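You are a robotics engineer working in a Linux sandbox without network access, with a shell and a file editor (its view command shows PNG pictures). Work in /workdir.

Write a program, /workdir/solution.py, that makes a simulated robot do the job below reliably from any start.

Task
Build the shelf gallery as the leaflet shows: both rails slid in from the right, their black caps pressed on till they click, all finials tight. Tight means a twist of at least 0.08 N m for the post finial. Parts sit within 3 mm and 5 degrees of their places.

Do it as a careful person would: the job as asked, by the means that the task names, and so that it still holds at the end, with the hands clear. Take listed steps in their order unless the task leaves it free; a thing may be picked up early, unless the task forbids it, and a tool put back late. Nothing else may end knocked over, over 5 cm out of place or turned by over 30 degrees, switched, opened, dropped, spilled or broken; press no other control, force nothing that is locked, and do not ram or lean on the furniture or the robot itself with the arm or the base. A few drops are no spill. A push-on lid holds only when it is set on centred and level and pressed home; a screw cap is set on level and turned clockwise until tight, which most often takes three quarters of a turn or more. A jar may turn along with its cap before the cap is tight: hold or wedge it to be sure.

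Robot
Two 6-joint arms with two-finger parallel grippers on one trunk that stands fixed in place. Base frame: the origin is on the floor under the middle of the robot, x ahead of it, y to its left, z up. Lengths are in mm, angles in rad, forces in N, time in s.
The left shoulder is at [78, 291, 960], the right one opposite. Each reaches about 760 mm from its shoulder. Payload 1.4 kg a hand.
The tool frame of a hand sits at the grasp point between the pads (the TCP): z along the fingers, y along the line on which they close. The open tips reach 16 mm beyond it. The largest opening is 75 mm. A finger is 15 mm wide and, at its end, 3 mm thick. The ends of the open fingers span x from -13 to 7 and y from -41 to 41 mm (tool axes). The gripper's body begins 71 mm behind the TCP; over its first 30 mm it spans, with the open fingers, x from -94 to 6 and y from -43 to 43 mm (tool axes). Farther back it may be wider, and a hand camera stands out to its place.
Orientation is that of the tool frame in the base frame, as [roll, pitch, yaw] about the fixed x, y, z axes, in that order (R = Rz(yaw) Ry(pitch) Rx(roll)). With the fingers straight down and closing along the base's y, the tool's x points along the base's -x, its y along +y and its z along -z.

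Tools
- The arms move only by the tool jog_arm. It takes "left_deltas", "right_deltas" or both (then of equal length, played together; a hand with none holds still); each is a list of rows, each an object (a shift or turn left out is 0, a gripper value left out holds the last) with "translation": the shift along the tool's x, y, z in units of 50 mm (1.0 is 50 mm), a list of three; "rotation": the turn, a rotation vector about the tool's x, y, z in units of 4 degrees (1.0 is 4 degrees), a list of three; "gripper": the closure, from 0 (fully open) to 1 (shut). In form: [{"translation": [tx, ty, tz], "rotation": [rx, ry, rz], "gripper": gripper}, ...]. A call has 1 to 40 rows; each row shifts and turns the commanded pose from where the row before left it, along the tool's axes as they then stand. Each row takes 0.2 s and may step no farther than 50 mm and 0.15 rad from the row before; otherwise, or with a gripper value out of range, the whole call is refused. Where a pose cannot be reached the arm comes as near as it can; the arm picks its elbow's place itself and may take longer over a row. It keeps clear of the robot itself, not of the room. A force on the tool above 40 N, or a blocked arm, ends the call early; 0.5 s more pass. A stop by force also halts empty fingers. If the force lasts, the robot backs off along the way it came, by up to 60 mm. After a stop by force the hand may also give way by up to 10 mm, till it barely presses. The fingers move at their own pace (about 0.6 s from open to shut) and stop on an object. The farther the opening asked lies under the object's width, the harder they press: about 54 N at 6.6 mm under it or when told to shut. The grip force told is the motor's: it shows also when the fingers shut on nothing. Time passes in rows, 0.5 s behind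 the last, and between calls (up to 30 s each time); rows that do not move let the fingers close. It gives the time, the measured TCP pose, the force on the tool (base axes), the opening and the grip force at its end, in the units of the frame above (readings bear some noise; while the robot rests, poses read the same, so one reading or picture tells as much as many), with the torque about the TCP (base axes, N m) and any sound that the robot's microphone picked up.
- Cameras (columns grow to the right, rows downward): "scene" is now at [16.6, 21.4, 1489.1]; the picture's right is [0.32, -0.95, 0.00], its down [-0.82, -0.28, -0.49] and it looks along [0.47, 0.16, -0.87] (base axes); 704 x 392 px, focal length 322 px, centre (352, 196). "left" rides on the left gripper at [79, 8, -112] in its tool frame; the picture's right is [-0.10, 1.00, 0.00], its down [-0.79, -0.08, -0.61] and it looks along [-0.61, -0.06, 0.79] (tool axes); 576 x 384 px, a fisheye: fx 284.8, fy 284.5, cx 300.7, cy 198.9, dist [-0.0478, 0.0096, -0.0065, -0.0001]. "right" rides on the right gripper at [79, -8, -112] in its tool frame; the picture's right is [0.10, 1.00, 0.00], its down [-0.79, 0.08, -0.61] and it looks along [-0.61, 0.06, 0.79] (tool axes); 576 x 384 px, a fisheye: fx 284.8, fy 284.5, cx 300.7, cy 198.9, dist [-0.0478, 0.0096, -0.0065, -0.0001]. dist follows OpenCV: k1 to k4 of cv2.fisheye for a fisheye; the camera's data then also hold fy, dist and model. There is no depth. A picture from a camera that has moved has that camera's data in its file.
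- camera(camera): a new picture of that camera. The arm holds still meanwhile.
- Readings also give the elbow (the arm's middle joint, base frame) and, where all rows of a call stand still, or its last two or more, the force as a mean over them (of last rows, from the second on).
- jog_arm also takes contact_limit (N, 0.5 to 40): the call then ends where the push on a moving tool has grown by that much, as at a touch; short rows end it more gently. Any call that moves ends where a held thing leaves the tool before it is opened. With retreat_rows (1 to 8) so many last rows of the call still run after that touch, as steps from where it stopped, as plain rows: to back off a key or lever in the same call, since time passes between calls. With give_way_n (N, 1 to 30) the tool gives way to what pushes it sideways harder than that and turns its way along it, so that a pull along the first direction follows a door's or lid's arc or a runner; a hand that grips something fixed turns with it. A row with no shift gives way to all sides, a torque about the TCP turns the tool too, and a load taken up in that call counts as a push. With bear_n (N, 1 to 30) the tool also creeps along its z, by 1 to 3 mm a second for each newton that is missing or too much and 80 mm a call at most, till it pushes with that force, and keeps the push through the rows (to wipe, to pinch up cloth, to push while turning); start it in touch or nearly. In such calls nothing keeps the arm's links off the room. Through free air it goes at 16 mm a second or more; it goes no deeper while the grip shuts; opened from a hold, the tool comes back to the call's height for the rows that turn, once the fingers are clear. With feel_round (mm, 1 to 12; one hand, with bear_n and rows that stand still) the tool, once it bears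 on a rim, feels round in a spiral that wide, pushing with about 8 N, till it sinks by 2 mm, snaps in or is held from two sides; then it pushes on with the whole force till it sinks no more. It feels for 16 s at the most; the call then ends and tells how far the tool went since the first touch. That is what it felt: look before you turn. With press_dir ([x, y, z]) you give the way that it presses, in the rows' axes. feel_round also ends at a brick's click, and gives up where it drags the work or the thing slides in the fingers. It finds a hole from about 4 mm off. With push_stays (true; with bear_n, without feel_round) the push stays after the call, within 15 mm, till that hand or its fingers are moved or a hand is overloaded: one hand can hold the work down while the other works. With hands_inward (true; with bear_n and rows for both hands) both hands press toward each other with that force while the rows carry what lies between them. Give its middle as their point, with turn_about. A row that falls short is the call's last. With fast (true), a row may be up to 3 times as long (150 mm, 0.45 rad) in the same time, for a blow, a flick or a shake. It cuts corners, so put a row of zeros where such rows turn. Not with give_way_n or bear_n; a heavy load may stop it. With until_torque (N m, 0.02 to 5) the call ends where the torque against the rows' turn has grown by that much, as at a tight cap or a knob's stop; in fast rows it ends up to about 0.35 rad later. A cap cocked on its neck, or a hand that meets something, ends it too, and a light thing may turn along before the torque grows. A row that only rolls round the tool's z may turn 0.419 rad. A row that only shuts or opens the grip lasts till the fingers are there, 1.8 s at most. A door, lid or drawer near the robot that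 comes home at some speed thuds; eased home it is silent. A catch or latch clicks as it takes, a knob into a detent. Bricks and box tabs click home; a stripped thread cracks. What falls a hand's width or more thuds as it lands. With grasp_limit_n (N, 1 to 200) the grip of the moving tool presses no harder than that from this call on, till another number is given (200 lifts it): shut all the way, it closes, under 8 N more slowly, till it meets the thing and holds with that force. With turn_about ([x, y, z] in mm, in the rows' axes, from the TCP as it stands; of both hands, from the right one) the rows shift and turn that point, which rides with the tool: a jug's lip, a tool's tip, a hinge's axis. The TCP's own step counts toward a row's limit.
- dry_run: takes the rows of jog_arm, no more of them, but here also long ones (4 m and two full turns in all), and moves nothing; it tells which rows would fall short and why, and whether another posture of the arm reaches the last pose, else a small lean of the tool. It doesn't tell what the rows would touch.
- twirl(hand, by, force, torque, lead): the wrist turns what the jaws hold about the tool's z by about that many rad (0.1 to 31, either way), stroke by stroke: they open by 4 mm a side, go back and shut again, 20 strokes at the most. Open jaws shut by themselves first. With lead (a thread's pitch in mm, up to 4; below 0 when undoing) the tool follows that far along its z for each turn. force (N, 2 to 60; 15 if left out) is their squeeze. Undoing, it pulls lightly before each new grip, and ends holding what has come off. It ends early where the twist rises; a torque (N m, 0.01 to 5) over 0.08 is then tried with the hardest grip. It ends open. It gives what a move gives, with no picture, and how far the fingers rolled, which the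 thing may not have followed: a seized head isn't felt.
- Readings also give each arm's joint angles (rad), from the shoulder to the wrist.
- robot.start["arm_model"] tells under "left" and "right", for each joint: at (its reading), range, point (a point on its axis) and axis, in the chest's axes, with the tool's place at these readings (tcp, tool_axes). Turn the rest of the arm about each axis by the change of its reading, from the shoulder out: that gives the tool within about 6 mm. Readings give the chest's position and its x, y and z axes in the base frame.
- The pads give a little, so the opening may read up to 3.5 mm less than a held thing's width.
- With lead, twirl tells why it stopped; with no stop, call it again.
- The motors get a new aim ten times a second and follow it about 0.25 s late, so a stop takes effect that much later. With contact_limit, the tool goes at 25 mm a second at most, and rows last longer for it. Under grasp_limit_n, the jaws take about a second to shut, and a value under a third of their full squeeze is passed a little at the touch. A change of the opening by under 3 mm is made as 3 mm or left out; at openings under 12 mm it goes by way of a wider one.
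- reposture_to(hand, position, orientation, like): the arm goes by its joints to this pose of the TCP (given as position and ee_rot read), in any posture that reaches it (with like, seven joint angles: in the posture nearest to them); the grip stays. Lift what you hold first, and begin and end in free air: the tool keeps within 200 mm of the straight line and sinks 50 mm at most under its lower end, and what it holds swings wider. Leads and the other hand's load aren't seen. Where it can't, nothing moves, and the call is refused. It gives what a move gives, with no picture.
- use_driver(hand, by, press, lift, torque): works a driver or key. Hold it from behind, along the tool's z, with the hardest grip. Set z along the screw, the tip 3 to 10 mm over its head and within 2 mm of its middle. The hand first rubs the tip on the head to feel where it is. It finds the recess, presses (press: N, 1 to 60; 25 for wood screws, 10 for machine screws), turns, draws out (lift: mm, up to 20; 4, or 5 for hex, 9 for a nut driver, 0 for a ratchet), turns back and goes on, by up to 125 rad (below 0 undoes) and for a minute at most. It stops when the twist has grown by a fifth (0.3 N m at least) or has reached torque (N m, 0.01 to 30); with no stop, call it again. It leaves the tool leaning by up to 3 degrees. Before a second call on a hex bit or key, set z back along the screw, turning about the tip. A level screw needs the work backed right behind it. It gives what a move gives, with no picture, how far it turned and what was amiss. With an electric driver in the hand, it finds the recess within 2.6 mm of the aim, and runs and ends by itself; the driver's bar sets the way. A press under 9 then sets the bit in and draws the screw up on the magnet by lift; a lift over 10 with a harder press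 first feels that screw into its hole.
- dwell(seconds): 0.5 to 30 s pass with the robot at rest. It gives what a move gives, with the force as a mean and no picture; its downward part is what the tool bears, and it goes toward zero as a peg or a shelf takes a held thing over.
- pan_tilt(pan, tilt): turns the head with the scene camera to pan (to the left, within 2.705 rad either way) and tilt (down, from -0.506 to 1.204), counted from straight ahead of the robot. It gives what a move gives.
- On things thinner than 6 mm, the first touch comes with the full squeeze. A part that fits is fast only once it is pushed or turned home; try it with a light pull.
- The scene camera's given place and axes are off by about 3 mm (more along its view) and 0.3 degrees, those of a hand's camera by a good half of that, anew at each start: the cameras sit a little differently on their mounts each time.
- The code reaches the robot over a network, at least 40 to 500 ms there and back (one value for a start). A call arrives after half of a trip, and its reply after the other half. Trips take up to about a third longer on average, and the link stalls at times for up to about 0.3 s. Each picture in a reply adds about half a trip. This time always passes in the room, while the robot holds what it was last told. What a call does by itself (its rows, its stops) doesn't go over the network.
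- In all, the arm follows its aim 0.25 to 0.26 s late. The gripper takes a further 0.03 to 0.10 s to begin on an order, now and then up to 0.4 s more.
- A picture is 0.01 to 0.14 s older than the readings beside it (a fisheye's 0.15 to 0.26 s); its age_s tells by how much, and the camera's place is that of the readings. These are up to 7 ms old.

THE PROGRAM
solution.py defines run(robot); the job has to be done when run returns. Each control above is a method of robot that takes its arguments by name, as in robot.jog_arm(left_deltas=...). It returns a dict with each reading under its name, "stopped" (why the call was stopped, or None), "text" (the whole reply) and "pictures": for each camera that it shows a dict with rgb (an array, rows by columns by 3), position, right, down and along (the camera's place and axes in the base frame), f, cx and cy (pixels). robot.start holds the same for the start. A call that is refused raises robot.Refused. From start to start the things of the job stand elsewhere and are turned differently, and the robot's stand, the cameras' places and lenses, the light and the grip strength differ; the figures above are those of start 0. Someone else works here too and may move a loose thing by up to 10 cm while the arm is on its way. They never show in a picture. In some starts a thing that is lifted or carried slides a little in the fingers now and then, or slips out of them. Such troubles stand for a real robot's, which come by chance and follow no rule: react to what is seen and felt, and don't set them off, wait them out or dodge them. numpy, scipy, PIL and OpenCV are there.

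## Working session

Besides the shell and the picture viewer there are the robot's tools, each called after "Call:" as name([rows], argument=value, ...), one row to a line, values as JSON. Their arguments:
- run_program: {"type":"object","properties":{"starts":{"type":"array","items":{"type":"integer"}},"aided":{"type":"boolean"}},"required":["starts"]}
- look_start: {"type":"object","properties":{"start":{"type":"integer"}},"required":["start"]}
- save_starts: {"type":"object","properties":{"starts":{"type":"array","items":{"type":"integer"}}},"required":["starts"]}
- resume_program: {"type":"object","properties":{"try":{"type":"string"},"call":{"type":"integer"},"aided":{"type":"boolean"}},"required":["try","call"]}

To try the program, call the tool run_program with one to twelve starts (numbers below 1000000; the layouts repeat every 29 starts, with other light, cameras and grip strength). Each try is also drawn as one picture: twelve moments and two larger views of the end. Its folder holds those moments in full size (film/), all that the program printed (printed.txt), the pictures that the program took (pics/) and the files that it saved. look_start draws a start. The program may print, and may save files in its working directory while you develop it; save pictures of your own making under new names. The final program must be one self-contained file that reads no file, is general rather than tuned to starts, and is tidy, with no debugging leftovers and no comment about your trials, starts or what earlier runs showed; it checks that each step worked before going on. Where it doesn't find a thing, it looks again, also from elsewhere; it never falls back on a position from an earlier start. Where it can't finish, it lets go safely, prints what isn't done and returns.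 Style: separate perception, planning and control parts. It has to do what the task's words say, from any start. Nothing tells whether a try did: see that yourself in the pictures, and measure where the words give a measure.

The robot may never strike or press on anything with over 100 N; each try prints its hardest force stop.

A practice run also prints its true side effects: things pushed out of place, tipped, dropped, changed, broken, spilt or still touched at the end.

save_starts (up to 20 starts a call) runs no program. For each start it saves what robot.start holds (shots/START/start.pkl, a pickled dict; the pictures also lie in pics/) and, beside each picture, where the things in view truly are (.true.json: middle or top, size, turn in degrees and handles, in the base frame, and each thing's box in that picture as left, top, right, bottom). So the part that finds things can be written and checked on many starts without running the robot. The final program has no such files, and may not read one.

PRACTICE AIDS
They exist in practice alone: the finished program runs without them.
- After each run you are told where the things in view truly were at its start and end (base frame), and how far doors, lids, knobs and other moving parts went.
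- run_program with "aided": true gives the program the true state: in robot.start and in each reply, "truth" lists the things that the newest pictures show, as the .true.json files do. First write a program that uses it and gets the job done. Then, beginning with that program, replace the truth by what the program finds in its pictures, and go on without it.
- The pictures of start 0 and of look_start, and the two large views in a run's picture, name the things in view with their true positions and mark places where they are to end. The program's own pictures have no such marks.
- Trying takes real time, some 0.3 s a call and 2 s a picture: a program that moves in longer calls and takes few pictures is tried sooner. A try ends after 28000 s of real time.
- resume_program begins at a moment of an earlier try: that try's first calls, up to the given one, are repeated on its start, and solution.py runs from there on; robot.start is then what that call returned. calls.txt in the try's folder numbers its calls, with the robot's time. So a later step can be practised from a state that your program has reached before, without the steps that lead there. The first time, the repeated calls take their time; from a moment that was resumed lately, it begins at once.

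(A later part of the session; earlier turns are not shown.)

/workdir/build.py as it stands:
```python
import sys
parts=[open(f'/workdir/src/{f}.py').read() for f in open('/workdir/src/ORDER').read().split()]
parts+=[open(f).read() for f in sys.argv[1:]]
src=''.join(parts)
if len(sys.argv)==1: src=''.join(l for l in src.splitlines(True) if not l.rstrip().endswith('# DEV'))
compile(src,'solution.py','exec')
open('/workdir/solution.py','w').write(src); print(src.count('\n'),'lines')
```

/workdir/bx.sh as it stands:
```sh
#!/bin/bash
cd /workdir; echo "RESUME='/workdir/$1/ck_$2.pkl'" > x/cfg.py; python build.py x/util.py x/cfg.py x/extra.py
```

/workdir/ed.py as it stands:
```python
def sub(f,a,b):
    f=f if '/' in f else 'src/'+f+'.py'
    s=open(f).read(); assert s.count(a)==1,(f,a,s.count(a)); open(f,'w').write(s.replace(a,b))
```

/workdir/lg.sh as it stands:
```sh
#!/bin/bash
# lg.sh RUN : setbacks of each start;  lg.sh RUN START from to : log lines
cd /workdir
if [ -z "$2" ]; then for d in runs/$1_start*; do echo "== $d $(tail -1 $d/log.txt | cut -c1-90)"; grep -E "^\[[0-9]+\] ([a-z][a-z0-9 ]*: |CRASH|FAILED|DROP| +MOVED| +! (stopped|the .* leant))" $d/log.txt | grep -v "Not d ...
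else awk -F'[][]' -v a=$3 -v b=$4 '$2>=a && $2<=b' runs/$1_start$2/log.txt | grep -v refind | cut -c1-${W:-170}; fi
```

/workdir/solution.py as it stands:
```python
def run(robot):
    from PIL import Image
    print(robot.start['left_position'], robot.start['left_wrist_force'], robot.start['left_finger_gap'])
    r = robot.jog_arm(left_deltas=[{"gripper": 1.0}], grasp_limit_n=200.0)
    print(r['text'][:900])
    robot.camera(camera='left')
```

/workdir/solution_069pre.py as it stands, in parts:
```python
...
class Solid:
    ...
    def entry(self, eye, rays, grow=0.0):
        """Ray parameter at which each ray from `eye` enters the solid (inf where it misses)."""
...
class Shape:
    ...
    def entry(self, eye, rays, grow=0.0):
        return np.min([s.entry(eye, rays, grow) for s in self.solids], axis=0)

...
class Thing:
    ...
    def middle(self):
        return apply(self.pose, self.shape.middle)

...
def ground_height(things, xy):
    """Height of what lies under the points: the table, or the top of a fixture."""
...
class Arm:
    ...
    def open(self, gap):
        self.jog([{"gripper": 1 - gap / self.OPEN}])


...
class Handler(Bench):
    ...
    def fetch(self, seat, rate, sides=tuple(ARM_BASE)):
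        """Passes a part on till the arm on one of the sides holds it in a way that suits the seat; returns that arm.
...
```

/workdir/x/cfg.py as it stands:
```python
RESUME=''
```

```bash
cd /workdir; cat > /tmp/e.py <<'E'
import sys; sys.path.insert(0,'/workdir')
from ed import sub
sub('handle','''    def fetch(self, seat, rate, sides=tuple(ARM_BASE)):
        """Passes a part on till the arm on one of the sides holds it in a way that suits the seat; returns that arm.

        `rate(room)` gives the costs of the grasps at the seat for the room's arm."""''','''    def fetch(self, seat, rate, sides=tuple(ARM_BASE)):
        """Passes a part on till the arm on one of the sides holds it in a way that suits the seat; returns that arm.

        `rate(room)` gives the costs of the grasps at the seat for the room's arm.
        A part that lies on the board is used first, since it is in the way there."""''')
sub('handle','''            hop, part = min(hops, key=lambda entry: entry[0].cost)
''','''            hop, part = min(hops, key=lambda entry: (-ground_height([self.board], entry[1].middle[:2]), entry[0].cost))
''')
E
python /tmp/e.py; ls runs/068_start1036/ck_*; ./lg.sh 068 1036 200 320 | grep -v "#" | cut -c1-200 | tail -20
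```

```text
runs/068_start1036/ck_100.pkl
runs/068_start1036/ck_191.pkl
runs/068_start1036/ck_225.pkl
runs/068_start1036/ck_318.pkl
runs/068_start1036/ck_36.pkl
runs/068_start1036/ck_428.pkl
runs/068_start1036/ck_519.pkl
runs/068_start1036/ck_597.pkl
runs/068_start1036/ck_675.pkl
runs/068_start1036/ck_69.pkl
runs/068_start1036/ck_753.pkl
[202]    grip [-0.6 -0.9 -1.1  0.1 -0.1  0. ] gap 15.6
[217]    post in [ 0.4  1.3  1.4  0.2  0.3 -0.6]
[218]    post [ 0.   2.2  1.4 -0.   0.2 -0.1]
[225]   inspect post 3 0.5 TRUE [ 1.1 -0.3  0.4] yaw 0 tilt 0 board [570.0, 116.0]
[225] DONE post 3 t=383 TRUE [ 1.1 -0.3  0.4] yaw 0 tilt 0 board [570.0, 116.0]
[225]   take post upright [590.5 432.6 778.5] left lean 24 (np.float64(16.0),)
[236]    grip [2.9 1.2 3.9 0.3 0.1 0. ] gap 15.6
[240] DROP post left row 33 at [513.1 191.2 840.7] gap 0.0
[240] post 2: the post slipped out of the fingers
[240] SETBACK in <lambda> fit_post travel try_travel swing2 swing glide2
[318] SURVEY {'board': 1, 'post holder': 1, 'rail rest': 1, 'cap rest': 1, 'rail': 2, 'post': 5, 'finial': 5, 'cap': 2} board [563.1 115.9] -84.4
[318]   take post lying [387.9 424.7 741.8] left lean 51 (np.float64(16.0),)
```

```bash
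cd /workdir; cat > x/extra.py <<'E'
def EXTRA(robot):
    steps=Job.steps
    Job.steps=lambda s: steps(s)[:5]
    Job.check_rails=lambda s: None
E
./bx.sh runs/068_start1036 318
```

```text
3031 lines
```

Call:
resume_program(try="068_start1036", call=318, aided=true)

```text
start 1036: the program ran to its end; ended at 714 s after 110 calls; force stops 0; side effects: none; picture: runs/070_start1036/film.png
truly, at the start (base frame, mm): oak shelf board middle [570.0, 117.0, 742.0], turned -84.0 degrees; gallery post middle [445.0, 237.0, 778.0], turned -136.0 degrees; gallery post middle [597.0, 430.0, 778.0], turned 33.0 degrees; gallery post middle [362.0, 224.0, 778.0], turned -114.0 degrees; gallery post middle [378.0, 411.0, 778.0], turned -10.0 degrees; gallery post middle [305.0, 193.0, 778.0], turned 160.0 degrees; gallery rail middle [342.0, -37.0, 750.0], turned 179.0 degrees; gallery rail middle [392.0, -38.0, 750.0], turned 179.0 degrees; post finial middle [454.0, -69.0, 740.0], turned -93.0 degrees; post finial middle [455.0, -234.0, 740.0], turned 20.0 degrees; post finial middle [562.0, -127.0, 740.0], turned 57.0 degrees; post finial middle [623.0, -203.0, 740.0], turned 70.0 degrees; post finial middle [469.0, -169.0, 740.0], turned -178.0 degrees; rail end cap middle [388.0, 297.0, 746.0], turned -158.0 degrees; rail end cap middle [434.0, 315.0, 746.0], turned -158.0 degrees; end cap rest middle [412.0, 307.0, 735.0], turned -68.0 degrees
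truly, at the end (base frame, mm): oak shelf board middle [570.0, 116.0, 742.0], turned -85.0 degrees; gallery post middle [524.0, 112.0, 785.0], turned 97.0 degrees; gallery post middle [517.0, 191.0, 785.0], turned -85.0 degrees; gallery post middle [532.0, 32.0, 785.0], turned -84.0 degrees; gallery post middle [510.0, 271.0, 785.0], turned -85.0 degrees; gallery post middle [540.0, -48.0, 785.0], turned 96.0 degrees; gallery rail middle [342.0, -37.0, 750.0], turned 179.0 degrees; gallery rail middle [392.0, -38.0, 750.0], turned 179.0 degrees; post finial middle [454.0, -69.0, 740.0], turned -93.0 degrees; post finial middle [455.0, -234.0, 740.0], turned 20.0 degrees; post finial middle [562.0, -127.0, 740.0], turned 57.0 degrees; post finial middle [623.0, -203.0, 740.0], turned 70.0 degrees; post finial middle [469.0, -169.0, 740.0], turned -178.0 degrees; rail end cap middle [388.0, 297.0, 746.0], turned -158.0 degrees; rail end cap middle [434.0, 315.0, 746.0], turned -158.0 degrees; end cap rest middle [412.0, 307.0, 735.0], turned -68.0 degrees
[428] The shelf gallery is built.
```

```bash
cd /workdir; python build.py; cp solution.py solution_071.py; python -c "import ast;ast.parse(open('solution.py').read())"; grep -n "print(\|open(\|DEV\|pickle\|truth" solution.py; head -30 solution.py; md5sum solution.py
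```

```text
2869 lines
2052:    def open(self, gap):
2296:            arm.open(gap)
2311:        arm.open(gap)
2755:            arm.open(gap)
2790:                print("%s: %s" % (name, setback))
2826:                arm.open(min(arm.gap + FINGER_ROOM, arm.OPEN))
2869:    print("Not done: " + ", ".join(missing) if missing else "The shelf gallery is built.")
import contextlib
import itertools
import math
import numpy as np
import cv2
from scipy.ndimage import minimum_filter1d
from scipy.sparse.csgraph import dijkstra
from scipy.spatial import ConvexHull

# ----------------------------------------------------------------------------
# Geometry helpers
# ----------------------------------------------------------------------------
UP = np.array([0.0, 0.0, 1.0])


def vec(*values):
    return np.array(values, float)


def unit(v):
    v = np.asarray(v, float)
    return v / max(np.linalg.norm(v), 1e-12)


def rot_x(a):
    c, s = math.cos(a), math.sin(a)
    return np.array([[1, 0, 0], [0, c, -s], [0, s, c]])


def rot_y(a):
0f42b33df40da5f911e4dfb210830380  solution.py
```

Call:
run_program(starts=[224,225,226,227,228,229,230])

```text
start 224: the program ran to its end; ended at 3186 s after 1471 calls; force stops 0; side effects: none; picture: runs/071_start224/film.png
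truly, at the start (base frame, mm): oak shelf board middle [570.0, 117.0, 742.0], turned -84.0 degrees; gallery post middle [445.0, 237.0, 778.0], turned -136.0 degrees; gallery post middle [597.0, 430.0, 778.0], turned 33.0 degrees; gallery post middle [362.0, 224.0, 778.0], turned -114.0 degrees; gallery post middle [378.0, 411.0, 778.0], turned -10.0 degrees; gallery post middle [305.0, 193.0, 778.0], turned 160.0 degrees; gallery rail middle [342.0, -37.0, 750.0], turned 179.0 degrees; gallery rail middle [392.0, -38.0, 750.0], turned 179.0 degrees; post finial middle [454.0, -69.0, 740.0], turned -93.0 degrees; post finial middle [455.0, -234.0, 740.0], turned 20.0 degrees; post finial middle [562.0, -127.0, 740.0], turned 57.0 degrees; post finial middle [623.0, -203.0, 740.0], turned 70.0 degrees; post finial middle [469.0, -169.0, 740.0], turned -178.0 degrees; rail end cap middle [388.0, 297.0, 746.0], turned -158.0 degrees; rail end cap middle [434.0, 315.0, 746.0], turned -158.0 degrees; end cap rest middle [412.0, 307.0, 735.0], turned -68.0 degrees
truly, at the end (base frame, mm): oak shelf board middle [570.0, 117.0, 742.0], turned -84.0 degrees; gallery post middle [518.0, 192.0, 785.0], turned 93.0 degrees; gallery post middle [510.0, 271.0, 785.0], turned -86.0 degrees; gallery post middle [533.0, 33.0, 785.0], turned -88.0 degrees; gallery post middle [525.0, 112.0, 785.0], turned -86.0 degrees; gallery post middle [541.0, -47.0, 785.0], turned 96.0 degrees; gallery rail middle [525.0, 118.0, 807.0], turned -174.0 degrees; gallery rail middle [525.0, 118.0, 775.0], turned -175.0 degrees; post finial middle [533.0, 33.0, 840.0], turned -158.0 degrees; post finial middle [541.0, -47.0, 840.0], turned -176.0 degrees; post finial middle [518.0, 192.0,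 840.0], turned -174.0 degrees; post finial middle [510.0, 271.0, 840.0], turned -131.0 degrees; post finial middle [525.0, 112.0, 840.0], turned -121.0 degrees; rail end cap middle [508.0, 296.0, 775.0], turned 9.0 degrees; rail end cap middle [508.0, 296.0, 807.0], turned -174.0 degrees; end cap rest middle [412.0, 306.0, 735.0], turned -68.0 degrees
cap of the lower rail: no clear way for the right arm
The shelf gallery is built.

start 225: the program ran to its end; ended at 4878 s after 2083 calls; force stops 0; side effects: none; picture: runs/071_start225/film.png
truly, at the start (base frame, mm): oak shelf board middle [574.0, 31.0, 742.0], turned 105.0 degrees; gallery post middle [290.0, 211.0, 778.0], turned -145.0 degrees; gallery post middle [298.0, 468.0, 778.0], turned 143.0 degrees; gallery post middle [400.0, 472.0, 778.0], turned 16.0 degrees; gallery post middle [435.0, 357.0, 778.0], turned 142.0 degrees; gallery post middle [365.0, 218.0, 778.0], turned 33.0 degrees; gallery rail middle [313.0, -44.0, 750.0], turned 176.0 degrees; gallery rail middle [363.0, -47.0, 750.0], turned 176.0 degrees; post finial middle [432.0, -222.0, 740.0], turned -176.0 degrees; post finial middle [492.0, -265.0, 740.0], turned 59.0 degrees; post finial middle [603.0, -285.0, 740.0], turned -173.0 degrees; post finial middle [510.0, -213.0, 746.0], turned 98.0 degrees; post finial middle [472.0, -382.0, 740.0], turned 143.0 degrees; rail end cap middle [332.0, 286.0, 746.0], turned -173.0 degrees; rail end cap middle [381.0, 292.0, 746.0], turned -173.0 degrees; rail rest middle [339.0, -49.0, 740.0], turned -94.0 degrees
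truly, at the end (base frame, mm): oak shelf board middle [576.0, 29.0, 742.0], turned 105.0 degrees; gallery post middle [660.0, -115.0, 785.0], turned 105.0 degrees; gallery post middle [599.0, 118.0, 785.0], turned 101.0 degrees; gallery post middle [579.0, 195.0, 785.0], turned -75.0 degrees; gallery post middle [619.0, 41.0, 785.0], turned 103.0 degrees; gallery post middle [640.0, -37.0, 785.0], turned -76.0 degrees; gallery rail middle [621.0, 35.0, 775.0], turned 15.0 degrees; gallery rail middle [621.0, 36.0, 807.0], turned 15.0 degrees; post finial middle [619.0, 41.0, 840.0], turned -114.0 degrees; post finial middle [660.0, -115.0, 840.0], turned -131.0 degrees; post finial middle [599.0, 118.0, 840.0], turned -148.0 degrees; post finial middle [579.0, 195.0, 840.0], turned -94.0 degrees; post finial middle [640.0, -37.0, 840.0], turned -168.0 degrees; rail end cap middle [667.0, -138.0, 775.0], turned 15.0 degrees; rail end cap middle [666.0, -137.0, 807.0], turned 15.0 degrees; end cap rest middle [358.0, 288.0, 735.0], turned -82.0 degrees
finial 2: the fingers are held off the finial
finial 3: the finial is not in the hand as thought
The shelf gallery is built.

start 226: the program ran to its end; ended at 4344 s after 2222 calls; force stops 0; side effects: none; picture: runs/071_start226/film.png
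truly, at the start (base frame, mm): oak shelf board middle [663.0, 77.0, 742.0], turned -105.0 degrees; gallery post middle [555.0, 334.0, 784.0], turned -133.0 degrees; gallery post middle [813.0, 432.0, 778.0], turned 46.0 degrees; gallery post middle [439.0, 289.0, 778.0], turned 1.0 degrees; gallery post middle [576.0, 545.0, 778.0], turned 38.0 degrees; gallery post middle [477.0, 432.0, 778.0], turned -82.0 degrees; gallery rail middle [426.0, 33.0, 750.0], turned 166.0 degrees; gallery rail middle [474.0, 21.0, 750.0], turned 166.0 degrees; post finial middle [450.0, -222.0, 740.0], turned 44.0 degrees; post finial middle [522.0, -204.0, 740.0], turned -84.0 degrees; post finial middle [501.0, -286.0, 740.0], turned -71.0 degrees; post finial middle [570.0, -270.0, 740.0], turned 7.0 degrees; post finial middle [582.0, -359.0, 740.0], turned -63.0 degrees; rail end cap middle [400.0, 347.0, 746.0], turned -154.0 degrees; rail end cap middle [445.0, 369.0, 746.0], turned -154.0 degrees; end cap rest middle [423.0, 359.0, 735.0], turned -64.0 degrees
truly, at the end (base frame, mm): oak shelf board middle [661.0, 78.0, 742.0], turned -105.0 degrees; gallery post middle [576.0, -64.0, 785.0], turned 75.0 degrees; gallery post middle [618.0, 90.0, 785.0], turned 73.0 degrees; gallery post middle [638.0, 167.0, 785.0], turned 72.0 degrees; gallery post middle [597.0, 13.0, 785.0], turned -107.0 degrees; gallery post middle [659.0, 245.0, 785.0], turned -105.0 degrees; gallery rail middle [619.0, 96.0, 775.0], turned 165.0 degrees; gallery rail middle [619.0, 95.0, 807.0], turned 165.0 degrees; post finial middle [659.0, 245.0, 840.0], turned 172.0 degrees; post finial middle [618.0, 90.0, 840.0], turned -171.0 degrees; post finial middle [638.0, 167.0, 840.0], turned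 -146.0 degrees; post finial middle [597.0, 13.0, 840.0], turned -164.0 degrees; post finial middle [576.0, -64.0, 840.0], turned -178.0 degrees; rail end cap middle [665.0, 268.0, 807.0], turned 165.0 degrees; end cap rest middle [423.0, 358.0, 735.0], turned -64.0 degrees; post holder middle [592.0, 404.0, 742.0], turned -102.0 degrees
post 5: the post did not go into its socket
post 5: the post did not go into its socket
The shelf gallery is built.

start 227: the program ran to its end; ended at 3166 s after 1658 calls; force stops 0; side effects: none; picture: runs/071_start227/film.png
truly, at the start (base frame, mm): oak shelf board middle [482.0, 73.0, 742.0], turned -100.0 degrees; gallery post middle [463.0, 334.0, 778.0], turned -15.0 degrees; gallery post middle [305.0, 228.0, 778.0], turned 134.0 degrees; gallery post middle [602.0, 369.0, 778.0], turned -26.0 degrees; gallery post middle [416.0, 317.0, 778.0], turned -166.0 degrees; gallery post middle [571.0, 557.0, 778.0], turned 173.0 degrees; gallery rail middle [274.0, -61.0, 750.0], turned 177.0 degrees; gallery rail middle [324.0, -64.0, 750.0], turned 177.0 degrees; post finial middle [504.0, -205.0, 740.0], turned -148.0 degrees; post finial middle [350.0, -295.0, 740.0], turned -58.0 degrees; post finial middle [600.0, -396.0, 740.0], turned -106.0 degrees; post finial middle [577.0, -258.0, 740.0], turned -85.0 degrees; post finial middle [666.0, -278.0, 740.0], turned -149.0 degrees; rail end cap middle [270.0, 372.0, 746.0], turned -158.0 degrees; rail end cap middle [316.0, 391.0, 746.0], turned -158.0 degrees; rail rest middle [300.0, -66.0, 740.0], turned -93.0 degrees
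truly, at the end (base frame, mm): oak shelf board middle [481.0, 73.0, 742.0], turned -100.0 degrees; gallery post middle [437.0, 81.0, 785.0], turned -101.0 degrees; gallery post middle [410.0, -76.0, 785.0], turned 80.0 degrees; gallery post middle [451.0, 160.0, 785.0], turned -101.0 degrees; gallery post middle [423.0, 2.0, 785.0], turned 81.0 degrees; gallery post middle [464.0, 239.0, 785.0], turned -101.0 degrees; gallery rail middle [438.0, 87.0, 807.0], turned 170.0 degrees; gallery rail middle [438.0, 87.0, 775.0], turned 170.0 degrees; post finial middle [423.0, 2.0, 840.0], turned 143.0 degrees; post finial middle [410.0, -76.0, 840.0], turned 162.0 degrees; post finial middle [451.0, 160.0, 840.0], turned 166.0 degrees; post finial middle [464.0, 239.0, 840.0], turned -165.0 degrees; post finial middle [437.0, 81.0, 840.0], turned 170.0 degrees; rail end cap middle [469.0, 263.0, 775.0], turned 170.0 degrees; rail end cap middle [469.0, 263.0, 807.0], turned 170.0 degrees; end cap rest middle [292.0, 380.0, 735.0], turned -68.0 degrees
post 1: the post slipped out of the fingers
post 1: the post slipped out of the fingers
The shelf gallery is built.

start 228: the program ran to its end; ended at 4063 s after 1891 calls; force stops 0; side effects: none; picture: runs/071_start228/film.png
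truly, at the start (base frame, mm): oak shelf board middle [556.0, 264.0, 742.0], turned 101.0 degrees; gallery post middle [378.0, 594.0, 778.0], turned -28.0 degrees; gallery post middle [510.0, 707.0, 740.0], turned -143.0 degrees; gallery post middle [692.0, 505.0, 778.0], turned -21.0 degrees; gallery post middle [339.0, 318.0, 778.0], turned -55.0 degrees; gallery post middle [379.0, 521.0, 778.0], turned 92.0 degrees; gallery rail middle [350.0, 103.0, 750.0], turned -179.0 degrees; gallery rail middle [400.0, 104.0, 750.0], turned -179.0 degrees; post finial middle [489.0, -88.0, 740.0], turned 68.0 degrees; post finial middle [453.0, -143.0, 740.0], turned -156.0 degrees; post finial middle [489.0, -202.0, 740.0], turned 90.0 degrees; post finial middle [492.0, 9.0, 740.0], turned 52.0 degrees; post finial middle [571.0, -40.0, 740.0], turned -57.0 degrees; rail end cap middle [349.0, 419.0, 746.0], turned -158.0 degrees; rail end cap middle [395.0, 438.0, 746.0], turned -158.0 degrees; end cap rest middle [373.0, 429.0, 735.0], turned -68.0 degrees
truly, at the end (base frame, mm): oak shelf board middle [554.0, 264.0, 742.0], turned 101.0 degrees; gallery post middle [598.0, 273.0, 785.0], turned -82.0 degrees; gallery post middle [567.0, 430.0, 785.0], turned 98.0 degrees; gallery post middle [583.0, 352.0, 785.0], turned -81.0 degrees; gallery post middle [614.0, 194.0, 785.0], turned -82.0 degrees; gallery post middle [630.0, 116.0, 785.0], turned 98.0 degrees; gallery rail middle [599.0, 269.0, 807.0], turned 11.0 degrees; gallery rail middle [600.0, 268.0, 775.0], turned -169.0 degrees; post finial middle [614.0, 194.0, 840.0], turned 127.0 degrees; post finial middle [583.0, 352.0, 840.0], turned -145.0 degrees; post finial middle [630.0, 116.0, 840.0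], turned -162.0 degrees; post finial middle [599.0, 273.0, 840.0], turned -158.0 degrees; post finial middle [567.0, 430.0, 840.0], turned -167.0 degrees; rail end cap middle [634.0, 93.0, 775.0], turned 12.0 degrees; rail end cap middle [634.0, 94.0, 807.0], turned 11.0 degrees; end cap rest middle [374.0, 427.0, 735.0], turned -68.0 degrees
The shelf gallery is built.

start 229: the program ran to its end; ended at 3692 s after 1780 calls; force stops 0; side effects: none; picture: runs/071_start229/film.png
truly, at the start (base frame, mm): oak shelf board middle [525.0, 183.0, 742.0], turned -92.0 degrees; gallery post middle [602.0, 548.0, 778.0], turned -17.0 degrees; gallery post middle [494.0, 439.0, 740.0], turned -136.0 degrees; gallery post middle [634.0, 247.0, 778.0], turned 88.0 degrees; gallery post middle [280.0, 340.0, 778.0], turned -161.0 degrees; gallery post middle [411.0, 275.0, 778.0], turned -102.0 degrees; gallery rail middle [314.0, 62.0, 750.0], turned -178.0 degrees; gallery rail middle [364.0, 64.0, 750.0], turned -178.0 degrees; post finial middle [483.0, -64.0, 740.0], turned -100.0 degrees; post finial middle [586.0, -188.0, 740.0], turned 24.0 degrees; post finial middle [440.0, -190.0, 740.0], turned 43.0 degrees; post finial middle [633.0, 18.0, 740.0], turned -171.0 degrees; post finial middle [633.0, -121.0, 740.0], turned 143.0 degrees; rail end cap middle [294.0, 404.0, 746.0], turned 175.0 degrees; rail end cap middle [344.0, 400.0, 746.0], turned 175.0 degrees; end cap rest middle [320.0, 402.0, 735.0], turned -95.0 degrees
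truly, at the end (base frame, mm): oak shelf board middle [525.0, 183.0, 742.0], turned -92.0 degrees; gallery post middle [482.0, 265.0, 785.0], turned -95.0 degrees; gallery post middle [485.0, 344.0, 785.0], turned -94.0 degrees; gallery post middle [480.0, 185.0, 785.0], turned 86.0 degrees; gallery post middle [478.0, 105.0, 785.0], turned 86.0 degrees; gallery post middle [476.0, 25.0, 785.0], turned -92.0 degrees; gallery rail middle [481.0, 190.0, 775.0], turned 179.0 degrees; gallery rail middle [481.0, 191.0, 807.0], turned 178.0 degrees; post finial middle [485.0, 344.0, 840.0], turned 69.0 degrees; post finial middle [482.0, 265.0, 840.0], turned -26.0 degrees; post finial middle [476.0, 25.0, 840.0], turned 175.0 degrees; post finial middle [478.0, 105.0, 840.0], turned 171.0 degrees; post finial middle [480.0, 185.0, 840.0], turned -68.0 degrees; end cap rest middle [320.0, 402.0, 735.0], turned -95.0 degrees; post holder middle [420.0, 530.0, 742.0], turned -69.0 degrees
finial 3: the finial slipped out of the fingers
finial 3: the finial slipped out of the fingers
The shelf gallery is built.

start 230: the program ran to its end; ended at 3503 s after 1517 calls; force stops 0; side effects: none; picture: runs/071_start230/film.png
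truly, at the start (base frame, mm): oak shelf board middle [470.0, 150.0, 742.0], turned -90.0 degrees; gallery post middle [254.0, 548.0, 778.0], turned -153.0 degrees; gallery post middle [354.0, 579.0, 778.0], turned -107.0 degrees; gallery post middle [540.0, 419.0, 778.0], turned 9.0 degrees; gallery post middle [335.0, 222.0, 778.0], turned 175.0 degrees; gallery post middle [426.0, 397.0, 778.0], turned -100.0 degrees; gallery rail middle [266.0, 12.0, 750.0], turned 175.0 degrees; gallery rail middle [316.0, 7.0, 750.0], turned 175.0 degrees; post finial middle [504.0, -98.0, 740.0], turned -90.0 degrees; post finial middle [529.0, -228.0, 740.0], turned 109.0 degrees; post finial middle [451.0, -314.0, 740.0], turned 143.0 degrees; post finial middle [539.0, -156.0, 740.0], turned -172.0 degrees; post finial middle [583.0, -297.0, 740.0], turned -3.0 degrees; rail end cap middle [290.0, 476.0, 746.0], turned 142.0 degrees; rail end cap middle [330.0, 445.0, 746.0], turned 142.0 degrees; end cap rest middle [311.0, 460.0, 735.0], turned -128.0 degrees
truly, at the end (base frame, mm): oak shelf board middle [470.0, 150.0, 742.0], turned -90.0 degrees; gallery post middle [425.0, 150.0, 785.0], turned 87.0 degrees; gallery post middle [425.0, 310.0, 785.0], turned 88.0 degrees; gallery post middle [425.0, 230.0, 785.0], turned 89.0 degrees; gallery post middle [425.0, -9.0, 785.0], turned 90.0 degrees; gallery post middle [425.0, 70.0, 785.0], turned -92.0 degrees; gallery rail middle [426.0, 156.0, 775.0], turned 180.0 degrees; gallery rail middle [425.0, 156.0, 807.0], turned 180.0 degrees; post finial middle [425.0, -9.0, 840.0], turned -178.0 degrees; post finial middle [425.0, 70.0, 840.0], turned 175.0 degrees; post finial middle [425.0, 150.0, 840.0], turned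 156.0 degrees; post finial middle [425.0, 310.0, 840.0], turned 130.0 degrees; post finial middle [425.0, 230.0, 840.0], turned 18.0 degrees; rail end cap middle [426.0, 334.0, 775.0], turned 180.0 degrees; rail end cap middle [426.0, 334.0, 807.0], turned 180.0 degrees; end cap rest middle [312.0, 458.0, 735.0], turned -128.0 degrees
finial 2: the finial slipped out of the fingers
The shelf gallery is built.
```

```bash
cd /workdir; ls runs/071_start229 runs/071_start229/film; cat chk.py; python chk.py runs/071_start229 486 368 790; cp v/chk.png v/chk229.png; python chk.py runs/071_start226 665 268 790; cp v/chk.png v/chk226.png
```

```text
runs/071_start229:
calls.txt
film
film.png
pics
printed.txt
solution.py

runs/071_start229/film:
00_0s.png
01_93s.png
02_154s.png
03_327s.png
04_667s.png
05_926s.png
06_1269s.png
07_1564s.png
08_2180s.png
09_2974s.png
10_3297s.png
11_3692s.png
"""python chk.py RUN : for each start, crops of the last pictures that show the caps (true positions given by hand or from the board)."""
import json,glob,os,sys,numpy as np,cv2
def proj(j,P):
    pos=np.array(j['position']);R=np.array([j['right'],j['down'],j['along']])
    c=R@(np.array(P)-pos)
    r=np.hypot(c[0],c[1]);th=np.arctan2(r,c[2])
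    if 'dist' in j:
        k=j['dist'];td=th*(1+k[0]*th**2+k[1]*th**4+k[2]*th**6+k[3]*th**8)
        return np.array([j['f']*td*c[0]/r+j['cx'],j.get('fy',j['f'])*td*c[1]/r+j['cy']]),np.linalg.norm(c),th
    return np.array([j['f']*c[0]/c[2]+j['cx'],j['f']*c[1]/c[2]+j['cy']]),np.linalg.norm(c),th
d=sys.argv[1];P=[float(x) for x in sys.argv[2:5]];n=int(sys.argv[5]) if len(sys.argv)>5 else 4
fs=sorted(glob.glob(d+'/pics/*.json'),key=lambda f:int(os.path.basename(f).split('_')[0]))
out=[]
for f in fs[::-1]:
    j=json.load(open(f));(u,v),r,th=proj(j,P)
    if th<0.7 and r<420 and 60<v<330:
        im=cv2.imread(f[:-5]+'.png');h=int(70*284/r)
        c=cv2.getRectSubPix(im,(2*h,2*h),(u,v));c=cv2.resize(c,(300,300),interpolation=cv2.INTER_CUBIC)
        cv2.putText(c,os.path.basename(f)[:-5],(3,14),0,0.5,(0,255,255),1);out.append(c)
        if len(out)==n:break
cv2.imwrite('v/chk.png',np.hstack(out))
```

View /workdir/v/chk229.png

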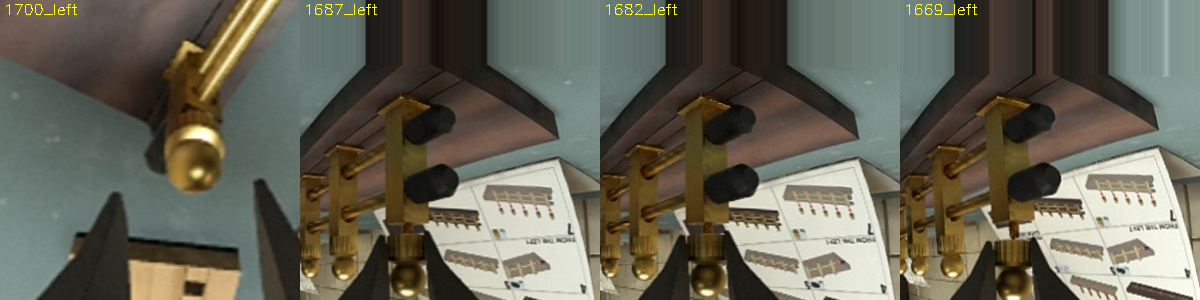

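View /workdir/v/chk226.png

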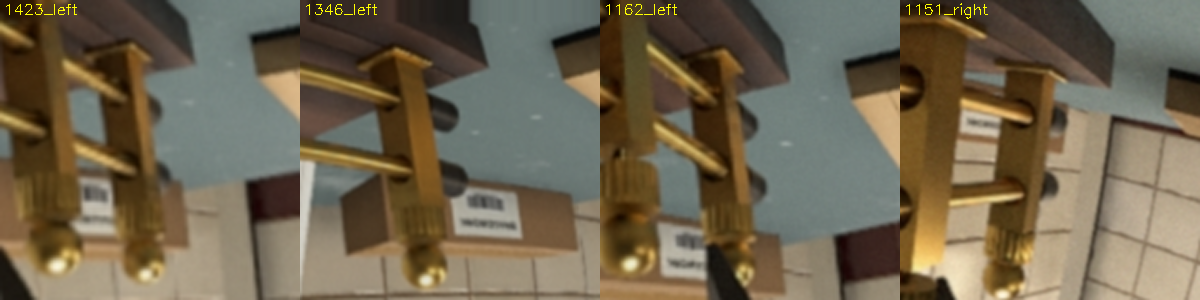

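Call:
run_program(starts=[210,211,212,213,214,215,216])

```text
start 210: the program ran to its end; ended at 2844 s after 1383 calls; force stops 0; side effects: none; picture: runs/072_start210/film.png
truly, at the start (base frame, mm): oak shelf board middle [479.0, 65.0, 742.0], turned -83.0 degrees; gallery post middle [239.0, 232.0, 778.0], turned -12.0 degrees; gallery post middle [571.0, 387.0, 778.0], turned -61.0 degrees; gallery post middle [327.0, 203.0, 778.0], turned 49.0 degrees; gallery post middle [634.0, 494.0, 778.0], turned -70.0 degrees; gallery post middle [502.0, 363.0, 740.0], turned -158.0 degrees; gallery rail middle [267.0, -32.0, 750.0], turned 180.0 degrees; gallery rail middle [317.0, -32.0, 750.0], turned 180.0 degrees; post finial middle [390.0, -233.0, 740.0], turned -32.0 degrees; post finial middle [323.0, -286.0, 740.0], turned 123.0 degrees; post finial middle [532.0, -394.0, 740.0], turned -84.0 degrees; post finial middle [565.0, -215.0, 740.0], turned -83.0 degrees; post finial middle [465.0, -229.0, 740.0], turned 37.0 degrees; rail end cap middle [265.0, 293.0, 746.0], turned -179.0 degrees; rail end cap middle [315.0, 294.0, 746.0], turned -179.0 degrees; rail rest middle [292.0, -35.0, 740.0], turned -90.0 degrees
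truly, at the end (base frame, mm): oak shelf board middle [479.0, 65.0, 742.0], turned -83.0 degrees; gallery post middle [445.0, -20.0, 785.0], turned 95.0 degrees; gallery post middle [456.0, -99.0, 785.0], turned -83.0 degrees; gallery post middle [435.0, 59.0, 785.0], turned 94.0 degrees; gallery post middle [424.0, 139.0, 785.0], turned -83.0 degrees; gallery post middle [414.0, 218.0, 785.0], turned -85.0 degrees; gallery rail middle [434.0, 65.0, 775.0], turned -173.0 degrees; gallery rail middle [434.0, 65.0, 807.0], turned -173.0 degrees; post finial middle [456.0, -99.0, 840.0], turned 169.0 degrees; post finial middle [445.0, -20.0, 840.0], turned 175.0 degrees; post finial middle [424.0, 139.0, 840.0], turned -176.0 degrees; post finial middle [414.0, 218.0, 840.0], turned -175.0 degrees; post finial middle [435.0, 59.0, 840.0], turned 176.0 degrees; rail end cap middle [411.0, 242.0, 775.0], turned -173.0 degrees; rail end cap middle [411.0, 242.0, 807.0], turned -173.0 degrees; post holder middle [391.0, 420.0, 742.0], turned -122.0 degrees
The shelf gallery is built.

start 211: the program ran to its end; ended at 3194 s after 1642 calls; force stops 0; side effects: none; picture: runs/072_start211/film.png
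truly, at the start (base frame, mm): oak shelf board middle [443.0, 186.0, 742.0], turned -88.0 degrees; gallery post middle [547.0, 429.0, 778.0], turned -80.0 degrees; gallery post middle [581.0, 282.0, 778.0], turned 81.0 degrees; gallery post middle [344.0, 618.0, 778.0], turned 85.0 degrees; gallery post middle [566.0, 355.0, 778.0], turned -121.0 degrees; gallery post middle [314.0, 330.0, 778.0], turned 69.0 degrees; gallery rail middle [245.0, 117.0, 750.0], turned 180.0 degrees; gallery rail middle [295.0, 116.0, 750.0], turned 180.0 degrees; post finial middle [530.0, -54.0, 740.0], turned -173.0 degrees; post finial middle [533.0, -131.0, 740.0], turned -162.0 degrees; post finial middle [537.0, -247.0, 740.0], turned 92.0 degrees; post finial middle [713.0, -135.0, 740.0], turned -123.0 degrees; post finial middle [533.0, -194.0, 740.0], turned -172.0 degrees; rail end cap middle [294.0, 503.0, 746.0], turned -159.0 degrees; rail end cap middle [341.0, 520.0, 746.0], turned -159.0 degrees; end cap rest middle [318.0, 512.0, 735.0], turned -69.0 degrees
truly, at the end (base frame, mm): oak shelf board middle [443.0, 187.0, 742.0], turned -88.0 degrees; gallery post middle [399.0, 185.0, 785.0], turned -89.0 degrees; gallery post middle [393.0, 345.0, 785.0], turned 88.0 degrees; gallery post middle [401.0, 105.0, 785.0], turned 90.0 degrees; gallery post middle [396.0, 265.0, 785.0], turned -89.0 degrees; gallery post middle [404.0, 25.0, 785.0], turned 92.0 degrees; gallery rail middle [398.0, 191.0, 807.0], turned -178.0 degrees; gallery rail middle [399.0, 191.0, 775.0], turned -178.0 degrees; post finial middle [401.0, 105.0, 840.0], turned 153.0 degrees; post finial middle [393.0, 345.0, 840.0], turned 79.0 degrees; post finial middle [404.0, 25.0, 840.0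], turned -90.0 degrees; post finial middle [399.0, 185.0, 840.0], turned -163.0 degrees; post finial middle [396.0, 265.0, 840.0], turned -97.0 degrees; rail end cap middle [391.0, 369.0, 775.0], turned -178.0 degrees; rail end cap middle [391.0, 369.0, 807.0], turned -178.0 degrees; end cap rest middle [321.0, 512.0, 735.0], turned -69.0 degrees
finial 1: the finial slipped out of the fingers
The shelf gallery is built.

start 212: the program ran to its end; ended at 3830 s after 1788 calls; force stops 0; side effects: none; picture: runs/072_start212/film.png
truly, at the start (base frame, mm): oak shelf board middle [535.0, 55.0, 742.0], turned 82.0 degrees; gallery post middle [490.0, 293.0, 778.0], turned -6.0 degrees; gallery post middle [365.0, 512.0, 778.0], turned -100.0 degrees; gallery post middle [743.0, 321.0, 778.0], turned 43.0 degrees; gallery post middle [393.0, 364.0, 778.0], turned -161.0 degrees; gallery post middle [400.0, 244.0, 778.0], turned -20.0 degrees; gallery rail middle [313.0, -35.0, 750.0], turned -172.0 degrees; gallery rail middle [363.0, -28.0, 750.0], turned -172.0 degrees; post finial middle [619.0, -223.0, 740.0], turned 79.0 degrees; post finial middle [554.0, -247.0, 740.0], turned 73.0 degrees; post finial middle [520.0, -343.0, 740.0], turned -57.0 degrees; post finial middle [658.0, -320.0, 740.0], turned -125.0 degrees; post finial middle [541.0, -410.0, 740.0], turned -168.0 degrees; rail end cap middle [293.0, 243.0, 746.0], turned -171.0 degrees; rail end cap middle [342.0, 250.0, 746.0], turned -171.0 degrees; end cap rest middle [319.0, 247.0, 735.0], turned -81.0 degrees
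truly, at the end (base frame, mm): oak shelf board middle [533.0, 55.0, 742.0], turned 81.0 degrees; gallery post middle [566.0, -30.0, 785.0], turned -102.0 degrees; gallery post middle [590.0, 127.0, 785.0], turned -101.0 degrees; gallery post middle [553.0, -109.0, 785.0], turned 78.0 degrees; gallery post middle [602.0, 206.0, 785.0], turned -100.0 degrees; gallery post middle [578.0, 48.0, 785.0], turned -101.0 degrees; gallery rail middle [577.0, 43.0, 807.0], turned 171.0 degrees; gallery rail middle [577.0, 43.0, 775.0], turned 171.0 degrees; post finial middle [553.0, -109.0, 840.0], turned -172.0 degrees; post finial middle [590.0, 127.0, 840.0], turned 177.0 degrees; post finial middle [602.0, 206.0, 840.0], turned -142.0 degrees; post finial middle [566.0, -30.0, 840.0], turned 139.0 degrees; post finial middle [578.0, 48.0, 840.0], turned 160.0 degrees; rail end cap middle [550.0, -133.0, 775.0], turned -9.0 degrees; rail end cap middle [550.0, -133.0, 807.0], turned 171.0 degrees; end cap rest middle [324.0, 245.0, 735.0], turned -81.0 degrees
cap of the upper rail: the cap is not where it was
The shelf gallery is built.

start 213: the program ran to its end; ended at 3162 s after 1467 calls; force stops 0; side effects: none; picture: runs/072_start213/film.png
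truly, at the start (base frame, mm): oak shelf board middle [446.0, 74.0, 742.0], turned -87.0 degrees; gallery post middle [622.0, 330.0, 778.0], turned -90.0 degrees; gallery post middle [265.0, 260.0, 778.0], turned -141.0 degrees; gallery post middle [620.0, 469.0, 778.0], turned -38.0 degrees; gallery post middle [208.0, 305.0, 778.0], turned 178.0 degrees; gallery post middle [557.0, 317.0, 778.0], turned 118.0 degrees; gallery rail middle [224.0, 35.0, 750.0], turned -180.0 degrees; gallery rail middle [274.0, 36.0, 750.0], turned -180.0 degrees; post finial middle [409.0, -250.0, 740.0], turned -176.0 degrees; post finial middle [375.0, -213.0, 740.0], turned 0.0 degrees; post finial middle [344.0, -264.0, 740.0], turned 121.0 degrees; post finial middle [524.0, -195.0, 746.0], turned 114.0 degrees; post finial middle [606.0, -266.0, 740.0], turned 63.0 degrees; rail end cap middle [299.0, 323.0, 746.0], turned 177.0 degrees; rail end cap middle [349.0, 320.0, 746.0], turned 177.0 degrees; rail rest middle [250.0, 32.0, 740.0], turned -90.0 degrees
truly, at the end (base frame, mm): oak shelf board middle [446.0, 74.0, 742.0], turned -87.0 degrees; gallery post middle [397.0, 151.0, 785.0], turned -89.0 degrees; gallery post middle [405.0, -8.0, 785.0], turned 90.0 degrees; gallery post middle [393.0, 231.0, 785.0], turned -89.0 degrees; gallery post middle [401.0, 72.0, 785.0], turned 91.0 degrees; gallery post middle [409.0, -88.0, 785.0], turned 93.0 degrees; gallery rail middle [401.0, 78.0, 807.0], turned -177.0 degrees; gallery rail middle [401.0, 78.0, 775.0], turned -177.0 degrees; post finial middle [397.0, 151.0, 840.0], turned 163.0 degrees; post finial middle [405.0, -8.0, 840.0], turned 170.0 degrees; post finial middle [409.0, -88.0, 840.0], turned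 166.0 degrees; post finial middle [401.0, 72.0, 840.0], turned -160.0 degrees; post finial middle [393.0, 231.0, 840.0], turned -179.0 degrees; rail end cap middle [392.0, 256.0, 807.0], turned -177.0 degrees; rail end cap middle [393.0, 256.0, 775.0], turned -177.0 degrees; post holder middle [400.0, 455.0, 742.0], turned -90.0 degrees
lower rail: no clear way for the right arm
lower rail: no clear way for the right arm
The shelf gallery is built.

start 214: the program ran to its end; ended at 3829 s after 1883 calls; force stops 0; side effects: none; picture: runs/072_start214/film.png
truly, at the start (base frame, mm): oak shelf board middle [598.0, 50.0, 742.0], turned -88.0 degrees; gallery post middle [500.0, 307.0, 778.0], turned 47.0 degrees; gallery post middle [555.0, 295.0, 778.0], turned 145.0 degrees; gallery post middle [451.0, 434.0, 778.0], turned -4.0 degrees; gallery post middle [460.0, 247.0, 778.0], turned 110.0 degrees; gallery post middle [382.0, 427.0, 778.0], turned 78.0 degrees; gallery rail middle [410.0, -49.0, 750.0], turned -174.0 degrees; gallery rail middle [460.0, -44.0, 750.0], turned -174.0 degrees; post finial middle [549.0, -239.0, 740.0], turned -17.0 degrees; post finial middle [552.0, -389.0, 740.0], turned -65.0 degrees; post finial middle [660.0, -444.0, 740.0], turned 17.0 degrees; post finial middle [611.0, -231.0, 740.0], turned 174.0 degrees; post finial middle [686.0, -233.0, 740.0], turned 35.0 degrees; rail end cap middle [364.0, 322.0, 746.0], turned -172.0 degrees; rail end cap middle [414.0, 330.0, 746.0], turned -172.0 degrees; end cap rest middle [390.0, 326.0, 735.0], turned -82.0 degrees
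truly, at the end (base frame, mm): oak shelf board middle [597.0, 51.0, 742.0], turned -88.0 degrees; gallery post middle [554.0, -30.0, 785.0], turned 88.0 degrees; gallery post middle [547.0, 210.0, 785.0], turned 90.0 degrees; gallery post middle [549.0, 130.0, 785.0], turned 90.0 degrees; gallery post middle [552.0, 50.0, 785.0], turned 89.0 degrees; gallery post middle [556.0, -110.0, 785.0], turned 92.0 degrees; gallery rail middle [552.0, 56.0, 775.0], turned -178.0 degrees; gallery rail middle [552.0, 56.0, 807.0], turned -179.0 degrees; post finial middle [552.0, 50.0, 840.0], turned 167.0 degrees; post finial middle [554.0, -30.0, 840.0], turned -84.0 degrees; post finial middle [549.0, 130.0, 840.0], turned -145.0 degrees; post finial middle [556.0, -110.0, 840.0], turned 132.0 degrees; post finial middle [547.0, 210.0, 840.0], turned -155.0 degrees; rail end cap middle [547.0, 234.0, 807.0], turned 2.0 degrees; rail end cap middle [547.0, 234.0, 775.0], turned 2.0 degrees; end cap rest middle [391.0, 323.0, 735.0], turned -82.0 degrees
finial 4: the finial is not in the hand as thought
finial 3: the finial slipped out of the fingers
finial 1: no clear way for the left arm
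finial 1: no clear way for the left arm
The shelf gallery is built.

start 215: the program ran to its end; ended at 3068 s after 1717 calls; force stops 0; side effects: none; picture: runs/072_start215/film.png
truly, at the start (base frame, mm): oak shelf board middle [408.0, 150.0, 742.0], turned -91.0 degrees; gallery post middle [243.0, 520.0, 778.0], turned -19.0 degrees; gallery post middle [603.0, 344.0, 778.0], turned 178.0 degrees; gallery post middle [348.0, 604.0, 778.0], turned -75.0 degrees; gallery post middle [266.0, 326.0, 778.0], turned 161.0 degrees; gallery post middle [203.0, 328.0, 778.0], turned 117.0 degrees; gallery rail middle [224.0, 106.0, 750.0], turned 176.0 degrees; gallery rail middle [274.0, 103.0, 750.0], turned 176.0 degrees; post finial middle [456.0, -142.0, 740.0], turned 72.0 degrees; post finial middle [418.0, -278.0, 740.0], turned -149.0 degrees; post finial middle [500.0, -365.0, 740.0], turned 64.0 degrees; post finial middle [693.0, -103.0, 740.0], turned -155.0 degrees; post finial middle [595.0, -129.0, 740.0], turned -18.0 degrees; rail end cap middle [219.0, 440.0, 746.0], turned 171.0 degrees; rail end cap middle [269.0, 433.0, 746.0], turned 171.0 degrees; rail rest middle [249.0, 101.0, 740.0], turned -94.0 degrees
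truly, at the end (base frame, mm): oak shelf board middle [408.0, 150.0, 742.0], turned -91.0 degrees; gallery post middle [359.0, -9.0, 785.0], turned -95.0 degrees; gallery post middle [365.0, 231.0, 785.0], turned 86.0 degrees; gallery post middle [361.0, 71.0, 785.0], turned 87.0 degrees; gallery post middle [363.0, 151.0, 785.0], turned 86.0 degrees; gallery post middle [367.0, 311.0, 785.0], turned 89.0 degrees; gallery rail middle [363.0, 153.0, 807.0], turned 179.0 degrees; gallery rail middle [363.0, 153.0, 775.0], turned 179.0 degrees; post finial middle [363.0, 151.0, 840.0], turned -163.0 degrees; post finial middle [361.0, 71.0, 840.0], turned 169.0 degrees; post finial middle [359.0, -9.0, 840.0], turned -99.0 degrees; post finial middle [365.0, 231.0, 840.0], turned 166.0 degrees; post finial middle [367.0, 311.0, 846.0], turned -126.0 degrees; rail end cap middle [368.0, 331.0, 807.0], turned -1.0 degrees; rail end cap middle [368.0, 331.0, 775.0], turned 178.0 degrees; end cap rest middle [247.0, 435.0, 735.0], turned -99.0 degrees
gathering: the finial slipped out of the fingers
post 2: the post lies otherwise than thought
finial 1: the finial is not where it was
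finial 1: the finial slipped out of the fingers
finial 1: a finial had to be drawn nearer first
finial 1: no clear way for the right arm
finial 1: no clear way for the right arm
finial 1: no clear way for the right arm
finial 1: no clear way for the right arm
finial 1: no clear way for the right arm
finial 1: no clear way for the right arm
finial 1: no clear way for the right arm
Not done: finial 1

start 216: the program ran to its end; ended at 3758 s after 1759 calls; force stops 0; side effects: none; picture: runs/072_start216/film.png
truly, at the start (base frame, mm): oak shelf board middle [566.0, 155.0, 742.0], turned -91.0 degrees; gallery post middle [561.0, 391.0, 778.0], turned -138.0 degrees; gallery post middle [378.0, 481.0, 778.0], turned -99.0 degrees; gallery post middle [382.0, 273.0, 778.0], turned 94.0 degrees; gallery post middle [456.0, 245.0, 778.0], turned -112.0 degrees; gallery post middle [692.0, 243.0, 778.0], turned -36.0 degrees; gallery rail middle [342.0, 47.0, 750.0], turned -180.0 degrees; gallery rail middle [392.0, 47.0, 750.0], turned -180.0 degrees; post finial middle [683.0, -115.0, 740.0], turned 176.0 degrees; post finial middle [424.0, -212.0, 740.0], turned 57.0 degrees; post finial middle [520.0, -366.0, 740.0], turned 129.0 degrees; post finial middle [684.0, -179.0, 740.0], turned -23.0 degrees; post finial middle [768.0, -297.0, 740.0], turned -98.0 degrees; rail end cap middle [399.0, 336.0, 746.0], turned -170.0 degrees; rail end cap middle [448.0, 344.0, 746.0], turned -170.0 degrees; end cap rest middle [425.0, 340.0, 735.0], turned -80.0 degrees
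truly, at the end (base frame, mm): oak shelf board middle [567.0, 156.0, 742.0], turned -91.0 degrees; gallery post middle [520.0, -3.0, 785.0], turned -91.0 degrees; gallery post middle [521.0, 76.0, 785.0], turned -93.0 degrees; gallery post middle [523.0, 236.0, 785.0], turned 87.0 degrees; gallery post middle [522.0, 156.0, 785.0], turned 87.0 degrees; gallery post middle [524.0, 316.0, 785.0], turned -93.0 degrees; gallery rail middle [522.0, 162.0, 775.0], turned -1.0 degrees; gallery rail middle [522.0, 162.0, 807.0], turned 179.0 degrees; post finial middle [522.0, 156.0, 840.0], turned -135.0 degrees; post finial middle [521.0, 76.0, 840.0], turned -2.0 degrees; post finial middle [523.0, 236.0, 840.0], turned -140.0 degrees; post finial middle [524.0, 316.0, 840.0], turned -163.0 degrees; post finial middle [520.0, -3.0, 840.0], turned 175.0 degrees; rail end cap middle [525.0, 340.0, 807.0], turned 179.0 degrees; rail end cap middle [524.0, 340.0, 775.0], turned 179.0 degrees; end cap rest middle [423.0, 337.0, 735.0], turned -80.0 degrees
finial 5: the finial is not where it was
The shelf gallery is built.
```

```bash
cd /workdir; tail -75 runs/072_start215/calls.txt | awk '{printf "%s:%s:%s  ", $1,$2,substr($4,1,3)}'; echo; grep -c . runs/072_start215/calls.txt; ls runs/072_start215/film
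```

```text
1643:2959.7:rep  1644:2959.8:cam  1645:2961.3:jog  1646:2963.3:jog  1647:2964.3:jog  1648:2965.3:jog  1649:2966.3:jog  1650:2967.2:jog  1651:2969.0:jog  1652:2970.1:dry  1653:2978.7:jog  1654:2982.7:jog  1655:2983.5:rep  1656:2985.1:jog  1657:2986.3:jog  1658:2986.4:cam  1659:2987.0:dry  1660:2990.9:jog  1661:2991.7:rep  1662:2991.8:cam  1663:2991.9:cam  1664:2993.2:jog  1665:2994.4:jog  1666:2995.4:jog  1667:2996.3:jog  1668:2997.3:jog  1669:2998.3:jog  1670:3000.9:jog  1671:3002.7:jog  1672:3004.0:jog  1673:3005.2:jog  1674:3006.2:jog  1675:3007.1:jog  1676:3008.1:jog  1677:3010.7:jog  1678:3010.8:cam  1679:3011.2:dry  1680:3012.2:jog  1681:3013.0:rep  1682:3013.1:cam  1683:3013.6:cam  1684:3015.3:jog  1685:3016.2:jog  1686:3018.4:jog  1687:3019.3:dry  1688:3023.7:jog  1689:3024.4:rep  1690:3027.7:jog  1691:3028.4:jog  1692:3029.4:jog  1693:3030.4:jog  1694:3034.0:jog  1695:3034.8:jog  1696:3035.8:jog  1697:3036.8:jog  1698:3040.4:jog  1699:3041.2:jog  1700:3042.1:jog  1701:3042.9:jog  1702:3046.5:jog  1703:3047.2:jog  1704:3048.2:jog  1705:3049.0:jog  1706:3052.7:jog  1707:3053.4:jog  1708:3054.4:jog  1709:3055.2:jog  1710:3058.8:jog  1711:3059.6:jog  1712:3060.6:jog  1713:3061.4:jog  1714:3065.0:jog  1715:3065.8:jog  1716:3066.8:jog  1717:3067.6:jog  
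1717
00_0s.png
01_82s.png
02_135s.png
03_285s.png
04_552s.png
05_760s.png
06_1041s.png
07_1285s.png
08_1761s.png
09_2413s.png
10_2676s.png
11_3068s.png
```

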